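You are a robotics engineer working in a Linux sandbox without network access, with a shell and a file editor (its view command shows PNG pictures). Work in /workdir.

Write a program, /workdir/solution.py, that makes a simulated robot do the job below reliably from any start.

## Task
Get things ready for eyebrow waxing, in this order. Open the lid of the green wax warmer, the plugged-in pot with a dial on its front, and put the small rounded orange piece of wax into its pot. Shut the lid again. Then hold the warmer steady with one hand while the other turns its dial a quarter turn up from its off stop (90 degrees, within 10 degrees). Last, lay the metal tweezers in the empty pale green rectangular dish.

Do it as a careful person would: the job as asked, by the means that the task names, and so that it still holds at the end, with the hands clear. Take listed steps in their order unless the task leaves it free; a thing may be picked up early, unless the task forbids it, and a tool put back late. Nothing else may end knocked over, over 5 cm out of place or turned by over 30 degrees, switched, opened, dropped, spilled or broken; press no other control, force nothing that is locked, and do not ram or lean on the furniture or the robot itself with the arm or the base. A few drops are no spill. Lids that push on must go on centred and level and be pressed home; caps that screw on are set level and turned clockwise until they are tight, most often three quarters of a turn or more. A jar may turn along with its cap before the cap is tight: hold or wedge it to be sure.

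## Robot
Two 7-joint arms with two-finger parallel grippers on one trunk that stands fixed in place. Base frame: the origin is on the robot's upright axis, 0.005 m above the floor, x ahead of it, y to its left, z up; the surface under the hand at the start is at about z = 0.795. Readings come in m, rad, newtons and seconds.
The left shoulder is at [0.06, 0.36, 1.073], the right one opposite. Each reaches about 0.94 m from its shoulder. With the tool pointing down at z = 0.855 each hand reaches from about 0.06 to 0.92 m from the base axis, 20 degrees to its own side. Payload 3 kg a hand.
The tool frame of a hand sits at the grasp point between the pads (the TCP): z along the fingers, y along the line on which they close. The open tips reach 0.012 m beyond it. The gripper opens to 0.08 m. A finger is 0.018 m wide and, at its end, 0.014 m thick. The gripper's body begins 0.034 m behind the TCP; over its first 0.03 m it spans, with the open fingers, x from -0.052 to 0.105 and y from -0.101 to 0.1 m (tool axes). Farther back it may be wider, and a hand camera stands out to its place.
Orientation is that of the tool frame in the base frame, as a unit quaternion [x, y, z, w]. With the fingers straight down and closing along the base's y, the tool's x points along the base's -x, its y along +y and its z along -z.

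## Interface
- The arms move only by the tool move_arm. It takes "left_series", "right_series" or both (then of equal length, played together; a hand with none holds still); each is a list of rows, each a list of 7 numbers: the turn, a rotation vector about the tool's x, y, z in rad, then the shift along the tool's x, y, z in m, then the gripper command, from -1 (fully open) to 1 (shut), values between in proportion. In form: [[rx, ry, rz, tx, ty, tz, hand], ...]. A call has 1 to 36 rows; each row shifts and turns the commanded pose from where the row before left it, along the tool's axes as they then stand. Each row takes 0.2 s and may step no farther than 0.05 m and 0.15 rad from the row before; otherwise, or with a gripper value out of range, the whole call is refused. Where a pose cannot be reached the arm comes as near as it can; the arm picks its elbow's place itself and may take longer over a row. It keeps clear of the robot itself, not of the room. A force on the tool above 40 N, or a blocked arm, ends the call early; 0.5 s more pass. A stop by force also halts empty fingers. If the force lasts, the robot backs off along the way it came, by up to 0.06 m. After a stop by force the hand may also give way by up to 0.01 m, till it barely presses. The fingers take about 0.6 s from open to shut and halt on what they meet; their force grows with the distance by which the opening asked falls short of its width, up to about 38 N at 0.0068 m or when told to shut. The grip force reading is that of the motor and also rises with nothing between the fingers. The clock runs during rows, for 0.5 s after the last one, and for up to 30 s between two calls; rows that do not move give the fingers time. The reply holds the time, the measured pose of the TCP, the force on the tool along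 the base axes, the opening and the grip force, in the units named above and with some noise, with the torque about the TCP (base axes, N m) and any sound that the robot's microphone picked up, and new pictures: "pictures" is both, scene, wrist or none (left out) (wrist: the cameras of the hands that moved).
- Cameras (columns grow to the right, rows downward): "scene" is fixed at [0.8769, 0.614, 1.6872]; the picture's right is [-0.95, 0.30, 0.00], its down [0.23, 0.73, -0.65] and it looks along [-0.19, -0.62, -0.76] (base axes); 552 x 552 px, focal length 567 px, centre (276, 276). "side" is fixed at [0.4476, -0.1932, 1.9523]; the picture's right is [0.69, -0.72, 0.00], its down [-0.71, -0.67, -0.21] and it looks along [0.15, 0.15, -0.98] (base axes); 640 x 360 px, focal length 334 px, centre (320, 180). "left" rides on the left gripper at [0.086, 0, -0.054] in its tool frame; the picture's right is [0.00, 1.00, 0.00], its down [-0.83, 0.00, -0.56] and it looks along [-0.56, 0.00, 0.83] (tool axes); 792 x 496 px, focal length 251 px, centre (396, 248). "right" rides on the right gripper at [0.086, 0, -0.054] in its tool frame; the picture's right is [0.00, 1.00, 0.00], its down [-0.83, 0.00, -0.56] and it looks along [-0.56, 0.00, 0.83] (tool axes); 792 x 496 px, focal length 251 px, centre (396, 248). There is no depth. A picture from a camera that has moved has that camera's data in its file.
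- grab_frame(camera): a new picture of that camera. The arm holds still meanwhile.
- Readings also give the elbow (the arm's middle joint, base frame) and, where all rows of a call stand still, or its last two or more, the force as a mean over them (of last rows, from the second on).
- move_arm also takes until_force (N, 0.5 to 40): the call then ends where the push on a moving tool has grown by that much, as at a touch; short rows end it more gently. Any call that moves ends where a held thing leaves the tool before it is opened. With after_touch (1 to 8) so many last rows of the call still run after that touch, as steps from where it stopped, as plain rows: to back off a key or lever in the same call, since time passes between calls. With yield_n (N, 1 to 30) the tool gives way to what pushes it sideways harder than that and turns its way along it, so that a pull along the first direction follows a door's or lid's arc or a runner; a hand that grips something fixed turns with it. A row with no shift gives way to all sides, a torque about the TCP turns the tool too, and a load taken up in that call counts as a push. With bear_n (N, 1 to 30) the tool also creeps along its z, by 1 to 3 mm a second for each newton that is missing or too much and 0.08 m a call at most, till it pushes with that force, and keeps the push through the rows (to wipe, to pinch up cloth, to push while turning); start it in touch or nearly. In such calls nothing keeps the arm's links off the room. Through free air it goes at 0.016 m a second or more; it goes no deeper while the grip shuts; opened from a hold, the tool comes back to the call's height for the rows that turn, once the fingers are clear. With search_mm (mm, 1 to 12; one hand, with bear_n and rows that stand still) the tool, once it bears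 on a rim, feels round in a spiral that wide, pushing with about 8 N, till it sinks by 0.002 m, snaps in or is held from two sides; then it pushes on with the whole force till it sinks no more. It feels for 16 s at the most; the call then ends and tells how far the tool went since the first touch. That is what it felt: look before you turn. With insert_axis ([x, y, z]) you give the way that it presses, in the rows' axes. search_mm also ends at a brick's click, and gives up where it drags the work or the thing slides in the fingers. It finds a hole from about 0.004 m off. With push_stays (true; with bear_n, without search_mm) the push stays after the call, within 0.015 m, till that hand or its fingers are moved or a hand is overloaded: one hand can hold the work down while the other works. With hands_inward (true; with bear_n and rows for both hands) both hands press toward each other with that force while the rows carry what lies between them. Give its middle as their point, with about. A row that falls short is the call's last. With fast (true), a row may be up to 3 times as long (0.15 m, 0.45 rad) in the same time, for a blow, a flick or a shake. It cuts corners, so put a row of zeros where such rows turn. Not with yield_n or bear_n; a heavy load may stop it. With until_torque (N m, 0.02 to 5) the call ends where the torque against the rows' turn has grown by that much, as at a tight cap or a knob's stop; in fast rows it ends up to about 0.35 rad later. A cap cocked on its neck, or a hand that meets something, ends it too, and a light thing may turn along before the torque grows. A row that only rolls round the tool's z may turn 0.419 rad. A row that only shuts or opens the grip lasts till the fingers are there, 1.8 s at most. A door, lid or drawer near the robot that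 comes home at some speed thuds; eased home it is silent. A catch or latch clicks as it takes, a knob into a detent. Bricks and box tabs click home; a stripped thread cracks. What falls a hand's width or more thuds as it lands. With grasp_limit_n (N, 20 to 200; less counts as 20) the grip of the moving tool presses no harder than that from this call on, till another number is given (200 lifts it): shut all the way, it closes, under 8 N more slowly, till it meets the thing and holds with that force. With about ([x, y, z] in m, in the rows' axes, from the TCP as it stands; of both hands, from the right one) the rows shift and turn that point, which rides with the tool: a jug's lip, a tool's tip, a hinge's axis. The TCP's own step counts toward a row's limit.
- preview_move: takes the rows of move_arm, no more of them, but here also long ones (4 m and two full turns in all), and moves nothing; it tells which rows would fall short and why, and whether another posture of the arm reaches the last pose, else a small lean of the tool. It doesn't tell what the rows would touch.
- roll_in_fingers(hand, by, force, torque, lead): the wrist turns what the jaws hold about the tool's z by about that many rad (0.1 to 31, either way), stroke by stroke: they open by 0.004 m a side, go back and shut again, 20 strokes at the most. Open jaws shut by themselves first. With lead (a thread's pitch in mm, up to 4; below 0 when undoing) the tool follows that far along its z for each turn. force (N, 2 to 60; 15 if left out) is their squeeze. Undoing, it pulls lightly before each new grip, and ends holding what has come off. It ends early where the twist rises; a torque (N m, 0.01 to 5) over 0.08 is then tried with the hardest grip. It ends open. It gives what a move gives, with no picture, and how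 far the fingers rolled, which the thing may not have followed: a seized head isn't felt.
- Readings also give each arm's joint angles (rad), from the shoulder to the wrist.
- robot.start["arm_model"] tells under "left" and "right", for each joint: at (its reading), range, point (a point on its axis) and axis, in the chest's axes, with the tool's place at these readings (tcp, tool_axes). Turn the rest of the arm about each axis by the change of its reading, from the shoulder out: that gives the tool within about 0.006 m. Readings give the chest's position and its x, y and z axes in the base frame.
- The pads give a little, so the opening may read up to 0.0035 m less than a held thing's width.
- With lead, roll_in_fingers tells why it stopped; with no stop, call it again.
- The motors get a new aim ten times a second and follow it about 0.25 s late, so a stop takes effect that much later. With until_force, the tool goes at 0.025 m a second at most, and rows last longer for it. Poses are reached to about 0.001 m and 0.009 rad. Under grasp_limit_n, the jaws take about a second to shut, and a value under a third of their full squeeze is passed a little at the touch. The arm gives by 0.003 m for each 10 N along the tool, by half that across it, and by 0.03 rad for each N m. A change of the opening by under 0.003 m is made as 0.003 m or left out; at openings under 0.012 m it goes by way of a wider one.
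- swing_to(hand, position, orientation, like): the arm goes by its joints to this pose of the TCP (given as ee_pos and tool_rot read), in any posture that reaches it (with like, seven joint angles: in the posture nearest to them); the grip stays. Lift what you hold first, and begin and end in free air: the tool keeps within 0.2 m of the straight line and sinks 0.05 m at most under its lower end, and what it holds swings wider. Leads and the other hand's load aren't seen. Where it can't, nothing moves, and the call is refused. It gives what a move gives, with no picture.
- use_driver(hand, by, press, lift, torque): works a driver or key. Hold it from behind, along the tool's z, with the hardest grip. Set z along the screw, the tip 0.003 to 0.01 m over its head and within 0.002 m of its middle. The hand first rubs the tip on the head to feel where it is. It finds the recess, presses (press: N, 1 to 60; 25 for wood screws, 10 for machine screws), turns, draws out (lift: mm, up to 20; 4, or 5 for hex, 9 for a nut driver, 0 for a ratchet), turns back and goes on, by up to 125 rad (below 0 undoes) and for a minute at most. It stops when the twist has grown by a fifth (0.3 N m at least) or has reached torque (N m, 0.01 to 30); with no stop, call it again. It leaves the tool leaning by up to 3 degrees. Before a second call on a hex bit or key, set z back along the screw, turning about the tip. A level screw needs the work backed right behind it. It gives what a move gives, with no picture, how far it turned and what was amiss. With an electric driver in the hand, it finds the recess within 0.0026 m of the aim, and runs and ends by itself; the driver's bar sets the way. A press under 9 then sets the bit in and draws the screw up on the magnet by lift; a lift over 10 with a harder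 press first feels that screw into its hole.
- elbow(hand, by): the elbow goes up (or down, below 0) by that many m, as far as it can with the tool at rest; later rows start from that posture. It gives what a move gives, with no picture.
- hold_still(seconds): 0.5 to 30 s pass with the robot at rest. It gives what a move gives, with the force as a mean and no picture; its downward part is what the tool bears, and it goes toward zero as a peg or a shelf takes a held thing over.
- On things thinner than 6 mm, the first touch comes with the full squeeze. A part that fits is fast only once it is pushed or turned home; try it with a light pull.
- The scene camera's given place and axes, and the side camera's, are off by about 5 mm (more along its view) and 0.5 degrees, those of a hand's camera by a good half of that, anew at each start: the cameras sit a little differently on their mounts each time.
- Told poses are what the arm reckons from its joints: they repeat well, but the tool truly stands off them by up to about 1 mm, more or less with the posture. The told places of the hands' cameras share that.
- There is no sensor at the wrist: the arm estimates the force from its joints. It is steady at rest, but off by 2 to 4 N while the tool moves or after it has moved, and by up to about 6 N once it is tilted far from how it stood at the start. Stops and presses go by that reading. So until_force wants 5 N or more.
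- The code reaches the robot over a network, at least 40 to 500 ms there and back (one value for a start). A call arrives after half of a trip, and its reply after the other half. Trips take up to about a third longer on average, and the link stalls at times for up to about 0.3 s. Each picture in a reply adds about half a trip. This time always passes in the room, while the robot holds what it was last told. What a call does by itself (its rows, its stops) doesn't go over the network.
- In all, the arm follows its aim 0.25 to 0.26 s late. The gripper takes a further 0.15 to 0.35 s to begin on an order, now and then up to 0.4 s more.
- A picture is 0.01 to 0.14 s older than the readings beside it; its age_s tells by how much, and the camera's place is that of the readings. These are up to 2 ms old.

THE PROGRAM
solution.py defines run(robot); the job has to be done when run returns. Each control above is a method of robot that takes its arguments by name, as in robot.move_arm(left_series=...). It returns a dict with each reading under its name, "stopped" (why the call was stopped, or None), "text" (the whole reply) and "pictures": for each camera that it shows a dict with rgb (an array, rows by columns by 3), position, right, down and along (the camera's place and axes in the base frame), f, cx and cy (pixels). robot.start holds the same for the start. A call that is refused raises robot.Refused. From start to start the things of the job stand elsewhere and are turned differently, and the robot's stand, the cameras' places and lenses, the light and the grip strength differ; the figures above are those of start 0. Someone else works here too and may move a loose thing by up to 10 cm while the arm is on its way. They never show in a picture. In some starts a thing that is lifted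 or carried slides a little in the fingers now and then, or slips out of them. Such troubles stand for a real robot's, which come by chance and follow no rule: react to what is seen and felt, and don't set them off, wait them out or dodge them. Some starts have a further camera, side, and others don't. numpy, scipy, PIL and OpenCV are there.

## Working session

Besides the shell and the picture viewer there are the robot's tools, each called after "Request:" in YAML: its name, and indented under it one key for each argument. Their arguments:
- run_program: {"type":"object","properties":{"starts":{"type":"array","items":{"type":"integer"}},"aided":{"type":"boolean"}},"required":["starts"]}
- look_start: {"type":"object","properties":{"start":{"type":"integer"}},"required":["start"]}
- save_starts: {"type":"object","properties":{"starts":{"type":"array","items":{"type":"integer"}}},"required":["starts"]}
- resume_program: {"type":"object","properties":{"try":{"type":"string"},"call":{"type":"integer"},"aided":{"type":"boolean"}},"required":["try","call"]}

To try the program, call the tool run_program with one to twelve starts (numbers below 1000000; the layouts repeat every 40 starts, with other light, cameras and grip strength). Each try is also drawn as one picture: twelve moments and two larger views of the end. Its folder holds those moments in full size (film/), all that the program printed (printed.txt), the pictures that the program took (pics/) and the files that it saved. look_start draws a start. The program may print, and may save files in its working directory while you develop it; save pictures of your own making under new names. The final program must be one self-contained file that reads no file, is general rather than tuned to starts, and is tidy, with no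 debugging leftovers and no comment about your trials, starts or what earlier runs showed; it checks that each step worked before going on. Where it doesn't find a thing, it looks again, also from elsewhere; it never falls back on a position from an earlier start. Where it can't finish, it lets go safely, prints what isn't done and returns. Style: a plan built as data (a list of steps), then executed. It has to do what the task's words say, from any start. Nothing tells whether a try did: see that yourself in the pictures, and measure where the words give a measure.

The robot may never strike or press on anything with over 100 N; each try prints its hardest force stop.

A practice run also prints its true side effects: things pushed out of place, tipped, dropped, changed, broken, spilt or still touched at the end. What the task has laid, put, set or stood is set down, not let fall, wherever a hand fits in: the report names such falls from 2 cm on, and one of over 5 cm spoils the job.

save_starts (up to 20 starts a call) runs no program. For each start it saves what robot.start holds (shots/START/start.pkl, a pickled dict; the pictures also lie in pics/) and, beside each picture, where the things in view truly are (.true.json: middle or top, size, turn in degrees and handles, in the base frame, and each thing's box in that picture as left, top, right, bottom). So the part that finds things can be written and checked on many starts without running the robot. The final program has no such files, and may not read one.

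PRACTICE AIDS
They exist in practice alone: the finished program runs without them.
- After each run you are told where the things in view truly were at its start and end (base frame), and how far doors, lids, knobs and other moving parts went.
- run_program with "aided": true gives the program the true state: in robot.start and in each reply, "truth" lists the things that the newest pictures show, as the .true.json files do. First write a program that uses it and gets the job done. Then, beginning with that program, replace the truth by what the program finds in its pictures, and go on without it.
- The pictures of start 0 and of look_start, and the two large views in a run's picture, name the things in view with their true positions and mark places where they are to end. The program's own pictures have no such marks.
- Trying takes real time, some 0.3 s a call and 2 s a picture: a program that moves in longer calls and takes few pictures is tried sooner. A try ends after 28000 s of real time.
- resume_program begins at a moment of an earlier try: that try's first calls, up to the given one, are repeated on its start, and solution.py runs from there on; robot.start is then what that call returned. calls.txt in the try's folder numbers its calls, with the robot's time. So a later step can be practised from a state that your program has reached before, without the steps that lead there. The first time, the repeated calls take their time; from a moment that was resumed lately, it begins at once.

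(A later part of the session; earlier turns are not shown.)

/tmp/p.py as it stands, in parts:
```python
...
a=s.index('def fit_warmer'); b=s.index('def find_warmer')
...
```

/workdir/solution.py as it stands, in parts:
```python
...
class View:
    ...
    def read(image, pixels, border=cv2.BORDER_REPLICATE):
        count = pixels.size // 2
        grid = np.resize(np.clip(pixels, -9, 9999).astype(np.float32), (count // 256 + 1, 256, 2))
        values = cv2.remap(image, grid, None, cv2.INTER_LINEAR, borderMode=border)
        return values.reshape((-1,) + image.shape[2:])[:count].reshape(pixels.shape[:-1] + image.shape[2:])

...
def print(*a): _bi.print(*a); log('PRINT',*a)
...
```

View /workdir/runs/025_start103/film.png

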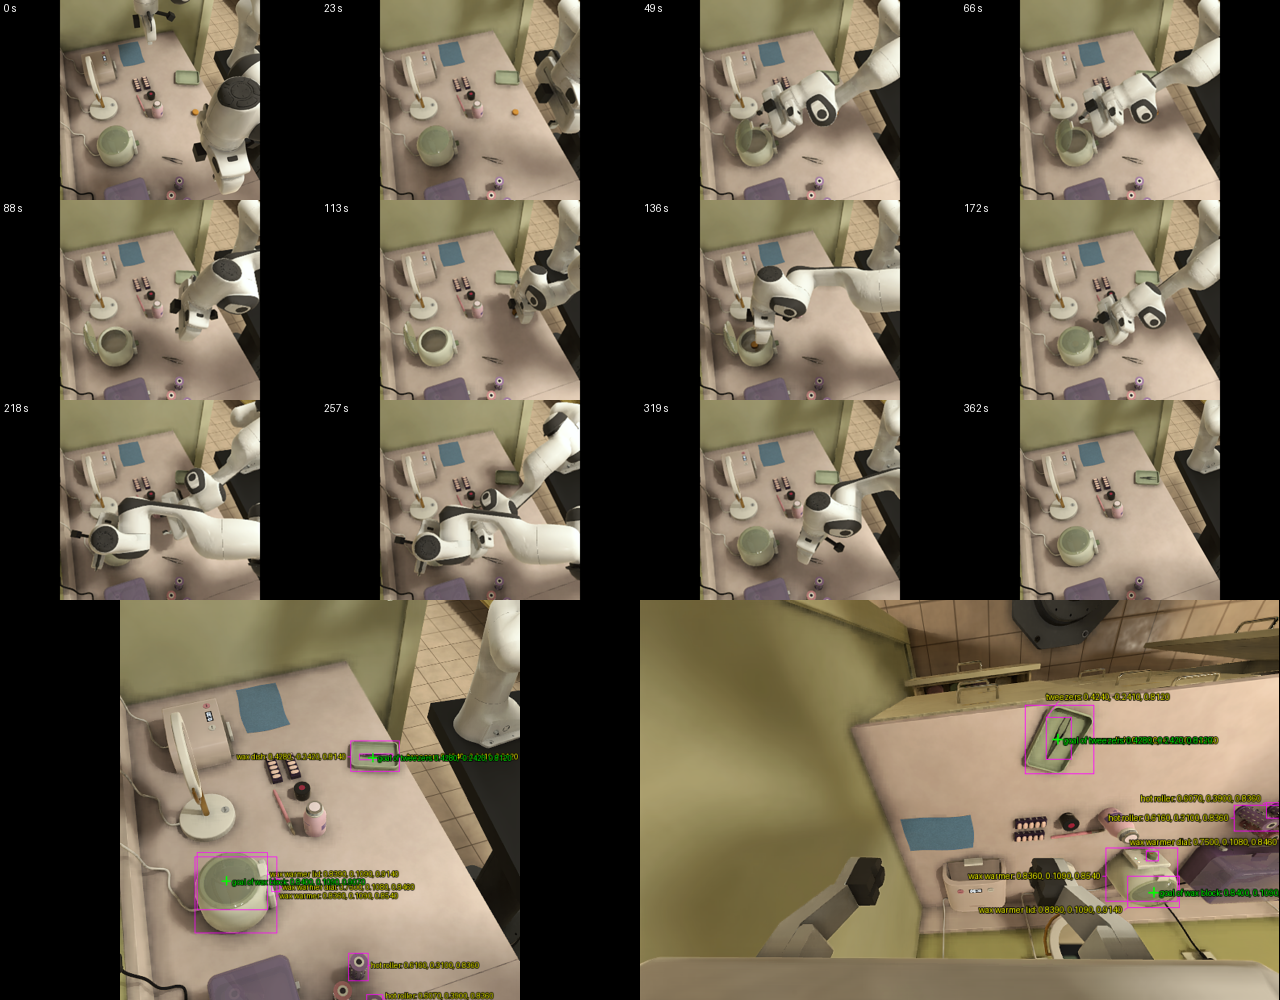

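```bash
cd /workdir && cat src/b_view.py src/c_warmer.py
```

```text
# ---------------------------------------------------------------- pictures

class View:
    """A picture with its camera. Channels: log brightness, redness and yellowness."""

    def __init__(self, picture, position, axes, hand_points=()):
        self.position, self.axes, self.f = position, axes, picture["f"]
        self.centre = np.array([picture["cx"], picture["cy"]]) - 0.5
        r, g, b = np.moveaxis(np.log(picture["rgb"].astype(np.float32) + 12), 2, 0)
        self.blurs = {0: np.dstack([(r + g + b) / 3, r - g, (r + g) / 2 - b])}
        self.free = np.ones(r.shape, np.float32)
        for part in hand_points:
            hull = cv2.convexHull(np.round(self.project(part)).astype(np.int32))
            cv2.fillConvexPoly(self.free, hull, 0)

    def image(self, blur):
        if blur not in self.blurs:
            self.blurs[blur] = cv2.GaussianBlur(self.blurs[0], (0, 0), blur)
        return self.blurs[blur]

    def project(self, points):
        local = (points - self.position) @ self.axes
        return self.centre + self.f * local[..., :2] / np.maximum(local[..., 2:], 1e-3)

    def rays(self, pixels):
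        flat = (np.asarray(pixels, float) - self.centre) / self.f
        return flat @ self.axes[:, :2].T + self.axes[:, 2]

    def on_level(self, pixels, z):
        rays = self.rays(pixels)
        return self.position + rays * (z - self.position[2]) / np.minimum(rays[..., 2:], -1e-3)

    @staticmethod
    def read(image, pixels, border=cv2.BORDER_REPLICATE):
        count = pixels.size // 2
        grid = np.resize(np.clip(pixels, -9, 9999).astype(np.float32), (count // 256 + 1, 256, 2))
        values = cv2.remap(image, grid, None, cv2.INTER_LINEAR, borderMode=border)
        return values.reshape((-1,) + image.shape[2:])[:count].reshape(pixels.shape[:-1] + image.shape[2:])

    def colours(self, points, blur=1.0):
        return self.read(self.image(blur), self.project(points))

    def sees(self, points):
        return self.read(self.free, self.project(points), cv2.BORDER_CONSTANT)

    def pixel_steps(self, pixels, blur):
        first, second = pixels[..., 0::2, :], pixels[..., 1::2, :]
        across = unit(second - first)[..., ::-1] * [-blur, blur]
        middle, image = (first + second) / 2, self.image(blur)
        return self.read(image, middle + across) - self.read(image, middle - across)

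    def steps(self, ends, blur=1.0):
        """The change of each channel across strokes, from their left to their right."""
        return self.pixel_steps(self.project(ends), blur)

    def outlines(self, bodies, count=48, blur=1.1):
        """The change of each channel inward across the outlines of convex bodies, given by their corners."""
        shares, pixels = strokes([[0], [1]], count).ravel(), []
        for corners in np.float32(self.project(bodies)):
            hull = cv2.convexHull(corners)[:, 0]
            hull = np.vstack([hull, hull[:1]]).T
            along = np.r_[0, np.cumsum(np.hypot(*np.diff(hull)))]
            pixels.append([np.interp(shares * along[-1], along, axis) for axis in hull])
        pixels = np.swapaxes(pixels, 1, 2)
        return self.pixel_steps(pixels, blur) * self.read(self.free, pixels[:, ::2], cv2.BORDER_CONSTANT)[..., None]


def soft(value, scale):
    """Squashes into -1..1, so that no single strong edge rules a score."""
    return value / (np.abs(value) + scale)


def strength(steps):
    return np.sqrt(steps ** 2 @ np.array([1.0, 6.0, 2.0], np.float32))


def camera_axes(picture):
    return np.array([picture["right"], picture["down"], picture["along"]], float).T


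def camera_offset(picture, tcp, tool, opening):
    """Where a hand camera truly sits, in its own axes from its told place, by the dark pads."""
    axes = camera_axes(picture)
    view = View(picture, np.array(picture["position"]), axes)
    pad = PAD_OUTLINE + [0, opening / 2, 0]
    ends = tcp + np.vstack([strokes(pad[::-1], 8), strokes(pad * [1, -1, 1], 8)]) @ tool.T
    offset = np.zeros(3)
    for blur, spread in ((5.0, 0.004), (1.2, 0.001)):
        def score(trial):
            return soft(view.steps(ends - (trial @ axes.T)[:, None], blur)[..., 0], 0.6).mean(1)
        offset, _ = climb(score, offset, [spread] * 3, 8, 120)
    return offset


def hand_view(picture, offset, tcp, tool, opening):
    """The view of a hand camera, with the hand's own parts masked."""
    axes = camera_axes(picture)
    profile = [(-0.001, 0.012), (0.016, 0.012), (0.029, -0.022), (0.029, -0.036), (0.002, -0.036), (-0.001, -0.006)]
    parts = [[(x, side * (opening / 2 + y), z) for x in (-0.011, 0.011) for y, z in profile] for side in (1, -1)]
    parts.append([(x, y, z) for x in (-0.02, 0.02) for y in (-0.2, 0.2) for z in (-0.031, -0.06)])
    return View(picture, np.array(picture["position"]) + axes @ offset, axes, [tcp + part @ tool.T for part in parts])


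def stereo_points(view, others, low, high):
    """Points on the edges and marks of a view, by sweeping level planes through nearby views."""
    def detail(v):
        return (v.image(0.8) - v.image(3.0)) * np.float32([1, 2, 1.2])

    own, theirs = detail(view), [detail(other) for other in others]
    size = own.shape[1::-1]
    marked = cv2.blur(np.abs(own).sum(2), (3, 3))
    rows, columns = np.nonzero((marked > max(0.06, 2.5 * np.median(marked))) & (view.free > 0))
    corners = np.float32([[0, 0], [size[0], 0], [size[0], size[1] / 2], [0, size[1] / 2]])
    eye = view.position[2]
    levels = eye - 1 / np.arange(1 / (eye - low), 1 / (eye - high), 0.06)
    cost = np.zeros((len(levels), len(rows)), np.float32)
    for i, level in enumerate(levels):
        for other, image in zip(others, theirs):
            warp = cv2.getPerspectiveTransform(np.float32(other.project(view.on_level(corners, level))), corners)
            differs = cv2.transform(cv2.absdiff(own, cv2.warpPerspective(image, warp, size)), np.ones((1, 3)))
            cost[i] += cv2.blur(differs, (7, 7))[rows, columns] / len(others)
    best = np.clip(cost.argmin(0), 1, len(levels) - 2)
    below, least, above = (cost[best + k, np.arange(len(best))] for k in (-1, 0, 1))
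    rival = np.where(np.abs(np.arange(len(levels))[:, None] - best) > 3, cost, 9).min(0)
    sure = (least < 0.7 * rival) & (least < 0.6 * cv2.blur(marked, (7, 7))[rows, columns])
    sure &= least <= np.minimum(below, above)
    exact = best + (below - above) / (2 * (np.maximum(below, above) - least) + 1e-6)
    heights = np.interp(exact, np.arange(len(levels)), levels)
    return view.on_level(np.c_[columns, rows], heights[:, None])[sure]


# ---------------------------------------------------------------- finding the warmer

def lid_points(points, angle):
    """Points of the shut lid as they stand at an opening angle (or many), in the warmer's frame."""
    return (np.asarray(points) - HINGE) @ np.swapaxes(spin(Y, angle), -1, -2) + HINGE


def dial_contrast(view, poses, blur):
    """How much greener and darker the dial is than the panel on both sides of it."""
    face = DIAL_FACE + [[0, 0.006, 0], [0, 0.004, -0.004], [0, 0, -0.005], [0.006, 0, DIAL_RADIUS]]
    panel = [[PANEL_X, DIAL_FACE[1] + y, z] for y, z in ((0.022, 0.04), (-0.024, 0.035), (0.01, 0.064))]
    colours = view.colours(place(poses, np.vstack([face, panel])), blur)
    change = (colours[:, 4:] - colours[:, :4].mean(1, keepdims=True)).min(1)
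    return np.minimum(soft(change[:, 0], 0.1), soft(change[:, 1], 0.04))


def warmer_score(view, poses, blur):
    """How well warmer poses fit a view, from 0 to 1: dial, lamps, panel and the body's outline."""
    def steps(ends):
        return view.steps(place(poses, ends), blur)

    lamps = np.vstack([strokes(ring(lamp, LAMP_RADIUS, Z, Y, 6), closed=True) for lamp in LAMPS])
    knob = strokes(ring(DIAL_FACE, DIAL_RADIUS, Y, -Z, 12)[:7])
    corners = [[PANEL_X, y * PANEL_HALF, z] for y, z in ((-1, PANEL_HIGH), (-1, PANEL_LOW), (1, PANEL_LOW), (1, PANEL_HIGH))]
    panel = steps(strokes(corners, 5))
    eye = view.position - poses[0, :3]
    outline = []
    for side, (low, high) in itertools.product((1, -1), zip(PROFILE, PROFILE[1:])):
        slope = (low[0] - high[0]) / (high[1] - low[1])
        cosine = np.clip((low[0] - slope * (eye[2] - low[1])) / np.hypot(*eye[:2]), -1, 1)
        out = spin(Z, bearing(eye) + side * np.degrees(np.arccos(cosine))) @ X
        outline.append(strokes([r * out + z * Z for r, z in (low, high)], 4))
    body = view.steps(np.vstack(outline) + poses[:, None, :3], blur)
    dark_or_lit = np.abs(soft(steps(lamps)[..., 0], 0.08).reshape(-1, 2, 6).mean(2))
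    terms = [dial_contrast(view, poses, blur), dark_or_lit.mean(1),
             soft(steps(knob)[..., 1], 0.04).mean(1), soft(panel[:, 5:10, 0], 0.15).mean(1) / 2,
             soft(strength(panel), 0.15).mean(1) / 2, soft(strength(body), 0.15).mean(1) * 2]
    return sum(terms) / 6


def fit_warmer(views, pose, spread, blurs=(1.1, 0.9)):
    """Refines a warmer pose in the views that show its panel; gives the pose and its score."""
    def varied(changes):
        """Turns the warmer about its dial and raises it along the line of sight."""
        poses, dial = pose + changes, place(pose, DIAL_FACE)
        sight = views[0].position - dial
        poses[:, :3] += dial + changes[:, :3] @ [X, Y, sight / sight[2]] - place(poses, [DIAL_FACE])[:, 0]
        return poses

    def score(changes):
        return np.mean([warmer_score(view, varied(changes), blur) for view in views], 0)

    views, quality = [view for view in views if view.sees(place(pose, [*LAMPS, DIAL_FACE])).all()], 0.0
    for blur in blurs if views else ():
        change, quality = climb(score, np.zeros(4), spread, 10, 140)
        pose, spread = varied(change[None])[0], np.minimum(spread, [0.002, 0.002, 0.003, 2])
    return pose, quality


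def find_warmer(views, counter, around=None, level_known=False):
    """Tries the warmer at every green spot at dial height; gives the best pose and its score."""
    centre, reach, pitch = ((0.7, 0.0), (0.3, 0.5), 0.004) if around is None else (around[:2], (0.22, 0.16), 0.003)
    grid = level_grid(centre, reach, pitch, counter)
    poses = np.c_[grid.reshape(-1, 3), np.full(grid[..., 0].size, 0.0 if around is None else around[3])]
    height, count = (0.008, 30) if around is None else (0.003 * (not level_known), 6)
    guesses = []
    for view in views[-2:]:
        contrast = dial_contrast(view, poses, 1.0) * view.sees(place(poses, [DIAL_FACE]))[:, 0]
        guesses += [fit_warmer([view], poses[i], [0.005, 0.003, 0, 9], [1.5]) for i in peaks(contrast.reshape(grid.shape[:2]), 9, count)]
    starts = [pose + [x, 0, 0, 0] for pose, _ in sorted(guesses, key=lambda fit: fit[1])[-3:] for x in (-0.011, 0, 0.011)]
    starts += [around] * (around is not None)
    return max((fit_warmer(views, start, [0.004, 0.003, height, 4]) for start in starts), key=lambda fit: fit[1])


def lid_angle(views, pose):
    """The lid's opening angle, by the outlines of its green cover and its pale tab."""
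    angles, score = np.arange(-2.0, 104.0, 0.25), 0.0
    cover = np.vstack([ring(z * Z, r, X, Y, 28) for r, z in LID_PROFILE])
    parts = [place(pose, lid_points(corners, angles)) for corners in (cover, list(itertools.product(*zip(*TAB_BOX))))]
    for view in views:
        cover, tab = (view.outlines(part) for part in parts)
        score += (2 * soft(strength(cover), 0.1) - soft(cover[..., 1], 0.02) + soft(strength(tab), 0.1)
                  + 0.5 * soft(tab @ [0, 1, -0.5], 0.02) + 0.3 * soft(tab[..., 0], 0.06)).mean(1)
    return float(angles[np.argmax(score)])


def dial_angle(view, pose):
    """How far the dial's red pointer stands clockwise from straight up, or None if it is not seen."""
    ticks = np.arange(-0.012, 0.0121, 0.0003)
    right, up = np.meshgrid(ticks, ticks)
    points = place(pose, DIAL_FACE + np.dstack([0 * up, -right, up]))
    face = np.hypot(right, up) < 0.0098
    red = view.colours(points, 0.7)[..., 1]
    red = red - np.median(red[face])
    if red[face].max() < 0.15 or not view.sees(points)[face].all():
        return None
    weight = np.maximum(red - 0.4 * red[face].max(), 0)[face]
    spots = np.c_[up[face], right[face]]
    line = np.linalg.eigh(np.cov(spots.T, aweights=weight))[1][:, 1]
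    return float(bearing(line * np.sign(weight @ spots @ line)))
```

```bash
cd /workdir && cat src/e_arm.py build.sh
```

```text
# ---------------------------------------------------------------- arms and room

class Arm:
    """Kinematics of one arm, with its links, hand and fingers as balls, for many postures at once."""

    def __init__(self, start, hand):
        model = start["arm_model"][hand]
        chest, origin = np.array(start["chest axes"]), np.array(start["chest position"])
        self.at, (self.low, self.high) = np.array(model["at"]), np.array(model["range"]).T
        self.points, self.axes = model["point"] @ chest + origin, unit(model["axis"] @ chest)
        self.tcp = model["tcp"] @ chest + origin
        self.tool_axes = Rotation.from_matrix((model["tool_axes"] @ chest).T).as_matrix()
        shoulder, _, upper, elbow, wrist, _, _ = self.points
        back = self.axes[4] * np.sign(self.axes[4] @ (elbow - wrist))
        inward = -SIDE[hand] * self.axes[5]
        balls = [(2, shoulder + (upper - shoulder) * t, 0.06) for t in (0.4, 0.7)]
        balls += [(3, elbow + self.axes[3] * t, 0.062) for t in (-0.05, 0.05)]
        balls += [(4, wrist + back * t + inward * u, r) for t, u, r in FOREARM_BALLS]
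        balls += [(5, wrist - inward * 0.01, 0.056), (5, (wrist + self.tcp - 0.207 * self.tool_axes[:, 2]) / 2, 0.052)]
        balls += [(6, self.tcp + self.tool_axes @ ball[:3], ball[3]) for ball in WRIST_BALLS + HAND_BALLS + FINGER_BALLS]
        self.link, self.centres, self.radii = map(np.array, zip(*balls))
        self.fingers = slice(-len(FINGER_BALLS), None)
        self.hand = slice(-len(HAND_BALLS + FINGER_BALLS), -len(FINGER_BALLS))
        self.links = slice(0, self.hand.start)

    def chain(self, q):
        turn, shift, turns, shifts = np.eye(3), np.zeros(3), [], []
        for i in range(7):
            joint = spin(self.axes[i], np.degrees(q[:, i] - self.at[i]))
            shift = shift + (turn @ (self.points[i] - joint @ self.points[i])[..., None])[..., 0]
            turn = turn @ joint
            turns.append(turn)
            shifts.append(shift)
        return np.stack(turns, 1), np.stack(shifts, 1)

    def tool(self, q):
        turns, shifts = self.chain(q[None])
        return turns[0, 6] @ self.tcp + shifts[0, 6], turns[0, 6] @ self.tool_axes

    def balls(self, q, opening):
        turns, shifts = self.chain(q)
        centres = self.centres.copy()
        centres[self.fingers] += np.sign(FINGER_BALLS)[:, 1:2] * self.tool_axes[:, 1] * opening / 2
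        return np.einsum("nkij,kj->nki", turns[:, self.link], centres) + shifts[:, self.link]

    def solve(self, q, position, axes, rounds=10):
        """Takes postures the shortest way to tool poses; gives them and which of them got there."""
        for _ in range(rounds):
            turns, shifts = self.chain(q)
            tcp = turns[:, 6] @ self.tcp + shifts[:, 6]
            twist = Rotation.from_matrix(axes @ np.swapaxes(turns[:, 6] @ self.tool_axes, 1, 2)).as_rotvec()
            error = np.c_[position - tcp, 0.3 * twist]
            reached = np.linalg.norm(error, axis=1) < 5e-4
            if reached.all():
                break
            along = np.einsum("nkij,kj->nki", turns, self.axes)
            lever = tcp[:, None] - np.einsum("nkij,kj->nki", turns, self.points) - shifts
            slopes = np.concatenate([np.cross(along, lever), 0.3 * along], 2)
            step = (slopes @ np.linalg.solve(np.swapaxes(slopes, 1, 2) @ slopes + 1e-4 * np.eye(6), error[..., None]))[..., 0]
            q = np.clip(q + step / np.maximum(1, 2 * np.abs(step).max(1, keepdims=True)), self.low, self.high)
        return q, reached


def drum_distance(points, low, profile):
    """Distance from an upright drum that tapers between two (radius, z) at its top; negative inside."""
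    (wide, shoulder), (narrow, high) = profile
    out, z = np.hypot(points[..., 0], points[..., 1]) - wide, points[..., 2]
    over, normal = np.maximum(z - high, low - z), unit([high - shoulder, wide - narrow])
    drum = np.hypot(np.maximum(out, 0), np.maximum(over, 0)) + np.minimum(np.maximum(out, over), 0)
    return np.maximum(drum, out * normal[0] + (z - shoulder) * normal[1])


def box_distance(points, low, high):
    return np.linalg.norm(points - np.clip(points, low, high), axis=-1)


def warmer_distance(points, pose, lid):
    local = (points - pose[:3]) @ spin(Z, pose[3])
    on_lid = (local - HINGE) @ spin(Y, lid) + HINGE
    return np.min([drum_distance(local, 0, PROFILE[1:]), drum_distance(on_lid, RIM_Z, LID_PROFILE[1:]),
                   box_distance(on_lid, *TAB_BOX), box_distance(local, [PANEL_X, -PANEL_HALF, 0], [0, PANEL_HALF, PANEL_HIGH]),
                   np.linalg.norm(local - DIAL_FACE - 0.007 * X, axis=-1) - 0.013], 0)


class Clutter:
    """Distances from all that stands on the counter beside the warmer, out of stereo points."""

    PITCH = 0.008

    def __init__(self, points, warmer):
        grid = level_grid((0.65, 0), (0.5, 0.8), self.PITCH, warmer[2])
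        self.origin = grid[0, 0]
        cells = np.int32(np.round((points - self.origin) / self.PITCH))
        count = np.zeros(grid.shape[:2] + (60,), np.float32)
        np.add.at(count, tuple(cells[((cells >= 0) & (cells < count.shape)).all(1)].T), 1)
        solid = (count > 1) & (ndimage.uniform_filter(count, 3) * 27 > 14)
        levels = np.arange(count.shape[2]) * self.PITCH
        height = (solid * levels).max(2)
        local = grid - warmer[:3]
        own = (np.linalg.norm(local, axis=2) < 0.115) | (np.linalg.norm(grid - place(warmer, PANEL_X * X), axis=2) < 0.065)
        height[own | (height < 0.03)] = 0
        # Smooth tops show no marks, so the appliances in the warmer's row count as tall and deep.
        row = np.where((local[..., 0] > -0.115) & (height > 0), np.maximum(height, LID_TOP), 0)
        row = np.maximum.accumulate(ndimage.grey_closing(row, (1, 13)), 0) * ~own
        self.height = np.where((row > 0.2) | (local[..., 0] > 0.17), 1.0, np.maximum(height, row))
        self.field = np.float32(ndimage.distance_transform_edt(levels >= self.height[..., None]) - 1) * self.PITCH

    def distance(self, points):
        return ndimage.map_coordinates(self.field, np.moveaxis(points - self.origin, -1, 0) / self.PITCH, order=1, mode="nearest")

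#!/bin/bash
# build.sh [final|dev] [experiment]
cd /workdir
if [ "$1" = final ]; then cat src/[a-y]_*.py > solution.py; else cat src/[a-y]_*.py $2 dev/z_dev.py > solution.py; fi
python -m py_compile solution.py && wc -l solution.py
```

```bash
cd /workdir && ./build.sh final && python - <<'E'
import re,ast
s=open('solution.py').read()
t=ast.parse(s)
names=set()
for n in ast.walk(t):
    if isinstance(n,(ast.FunctionDef,ast.ClassDef)): names.add(n.name)
    if isinstance(n,ast.Name) and isinstance(n.ctx,ast.Store): names.add(n.id)
print([n for n in names if len(re.findall(r'\b'+n+r'\b',s))<2])
# unused locals/args
for f in ast.walk(t):
    if isinstance(f,ast.FunctionDef):
        st={n.id for n in ast.walk(f) if isinstance(n,ast.Name) and isinstance(n.ctx,ast.Store)}|{a.arg for a in f.args.args}
        ld={n.id for n in ast.walk(f) if isinstance(n,ast.Name) and isinstance(n.ctx,ast.Load)}
        if st-ld-{'_','self'}: print(f.name,st-ld-{'_','self'})
E
awk 'length>120{print FILENAME":"FNR": "$0}' src/*.py; which black pyflakes flake8 ruff
```

```text
1273 solution.py
['run']
orange {'pitch'}
bright_lines {'usual'}
tweezers_options {'view'}
dish_options {'view'}
src/a_head.py:31:               + [(0, 0.072, -0.13, 0.022), (0, -0.072, -0.13, 0.022), (-0.039, 0, -0.058, 0.02), (-0.039, 0, -0.072, 0.02),
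src/c_warmer.py:25:     corners = [[PANEL_X, y * PANEL_HALF, z] for y, z in ((-1, PANEL_HIGH), (-1, PANEL_LOW), (1, PANEL_LOW), (1, PANEL_HIGH))]
src/c_warmer.py:70:         guesses += [fit_warmer([view], poses[i], [0.005, 0.003, 0, 9], [1.5]) for i in peaks(contrast.reshape(grid.shape[:2]), 9, count)]
src/c_warmer.py:71:     starts = [pose + [x, 0, 0, 0] for pose, _ in sorted(guesses, key=lambda fit: fit[1])[-3:] for x in (-0.011, 0, 0.011)]
src/e_arm.py:21:         balls += [(6, self.tcp + self.tool_axes @ ball[:3], ball[3]) for ball in WRIST_BALLS + HAND_BALLS + FINGER_BALLS]
src/e_arm.py:60:             step = (slopes @ np.linalg.solve(np.swapaxes(slopes, 1, 2) @ slopes + 1e-4 * np.eye(6), error[..., None]))[..., 0]
src/e_arm.py:82:                    box_distance(on_lid, *TAB_BOX), box_distance(local, [PANEL_X, -PANEL_HALF, 0], [0, PANEL_HALF, PANEL_HIGH]),
src/e_arm.py:101:         own = (np.linalg.norm(local, axis=2) < 0.115) | (np.linalg.norm(grid - place(warmer, PANEL_X * X), axis=2) < 0.065)
src/e_arm.py:110:         return ndimage.map_coordinates(self.field, np.moveaxis(points - self.origin, -1, 0) / self.PITCH, order=1, mode="nearest")
src/f_body.py:38:         return np.array(self.readings[hand + "_ee_pos"]), Rotation.from_quat(self.readings[hand + "_tool_rot"]).as_matrix()
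src/f_body.py:67:         rows = [np.r_[Rotation.from_matrix(a[1].T @ b[1]).as_rotvec(), (b[0] - a[0]) @ a[1]] for a, b in zip(poses, poses[1:])]
src/f_body.py:104:         return np.array([np.maximum(1 - gap.min(1), 0) for gap in gaps] + [self.arms_crowding(hand, balls, theirs) * (not alone)]).T
src/f_body.py:125:             strain = 0.1 * np.linalg.norm(trace[:, 0] - now, axis=1) + 0.05 * np.linalg.norm(trace[:, 0] - arm.at, axis=1)
src/g_job.py:37:             stations = [(np.array([x, (y + aside) * SIDE[hand], ROUGH_COUNTER + z]), aim(0, 15)) for x, y, z in STATIONS]
src/g_job.py:73:             Option(hand, abs(28 - aside) / 10, [self.at(turn @ [-0.13, 0, 0.21], turn @ aim(0, 32 + max(self.lid, 0) / 8))])
src/g_job.py:104:                 fit = find_shape(shape, views, self.warmer[2], doubted=[spot for name, spot in self.mistaken if name == shape.name])
src/g_job.py:257:         for hand, heading, tilt, z in itertools.product(hands, (0, 12, 24), (14, 22, 30, 38), (0.078, 0.082, 0.086, 0.09)):
src/g_job.py:270:             spots = place([*pose[:3], heading], [[x, y, 0.005] for x in (-0.009, 0, 0.009) for y in (-0.04, -0.033, 0.033, 0.04)])
src/g_job.py:281:         view = self.near_warmer(lambda: [Option(hand, tilt / 100, [self.at([-0.04, 0, 0.2], aim(-heading * SIDE[hand], tilt))])
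src/g_job.py:290:             if WAX.name in self.handled and self.wax_in_pot(self.prefer(self.pot_options(HANDS), 2 * WAX_RADIUS, AT_BODY)):
src/g_job.py:332:             options.append(Option(hand, (abs(skew) + abs(lean) / 2) / 100, [touch, shifted(touch, 0.045 * Z)], (around, skew, lean, roll)))
src/g_job.py:403:                 self.move(hold.hand, [shifted(backed(self.pose(hold.hand), 0.012), 0.004 * Z), backed(hold.way[1], 0.012)], step=0.005)
src/g_job.py:435:             takes = [best for hand in HANDS for best in self.rank(self.tweezers_options(hand, pose), TWEEZERS_OPENING, alone=True)[:1]]
src/g_job.py:440:         way = self.near_thing(DISH, dish, partial(self.dish_options, hand, self.load.source.detail), TWEEZERS_OPENING)[0].waywhich: no black in (/usr/local/sbin:/usr/local/bin:/usr/sbin:/usr/bin:/sbin:/bin)
which: no pyflakes in (/usr/local/sbin:/usr/local/bin:/usr/sbin:/usr/bin:/sbin:/bin)
which: no flake8 in (/usr/local/sbin:/usr/local/bin:/usr/sbin:/usr/bin:/sbin:/bin)
which: no ruff in (/usr/local/sbin:/usr/local/bin:/usr/sbin:/usr/bin:/sbin:/bin)
```

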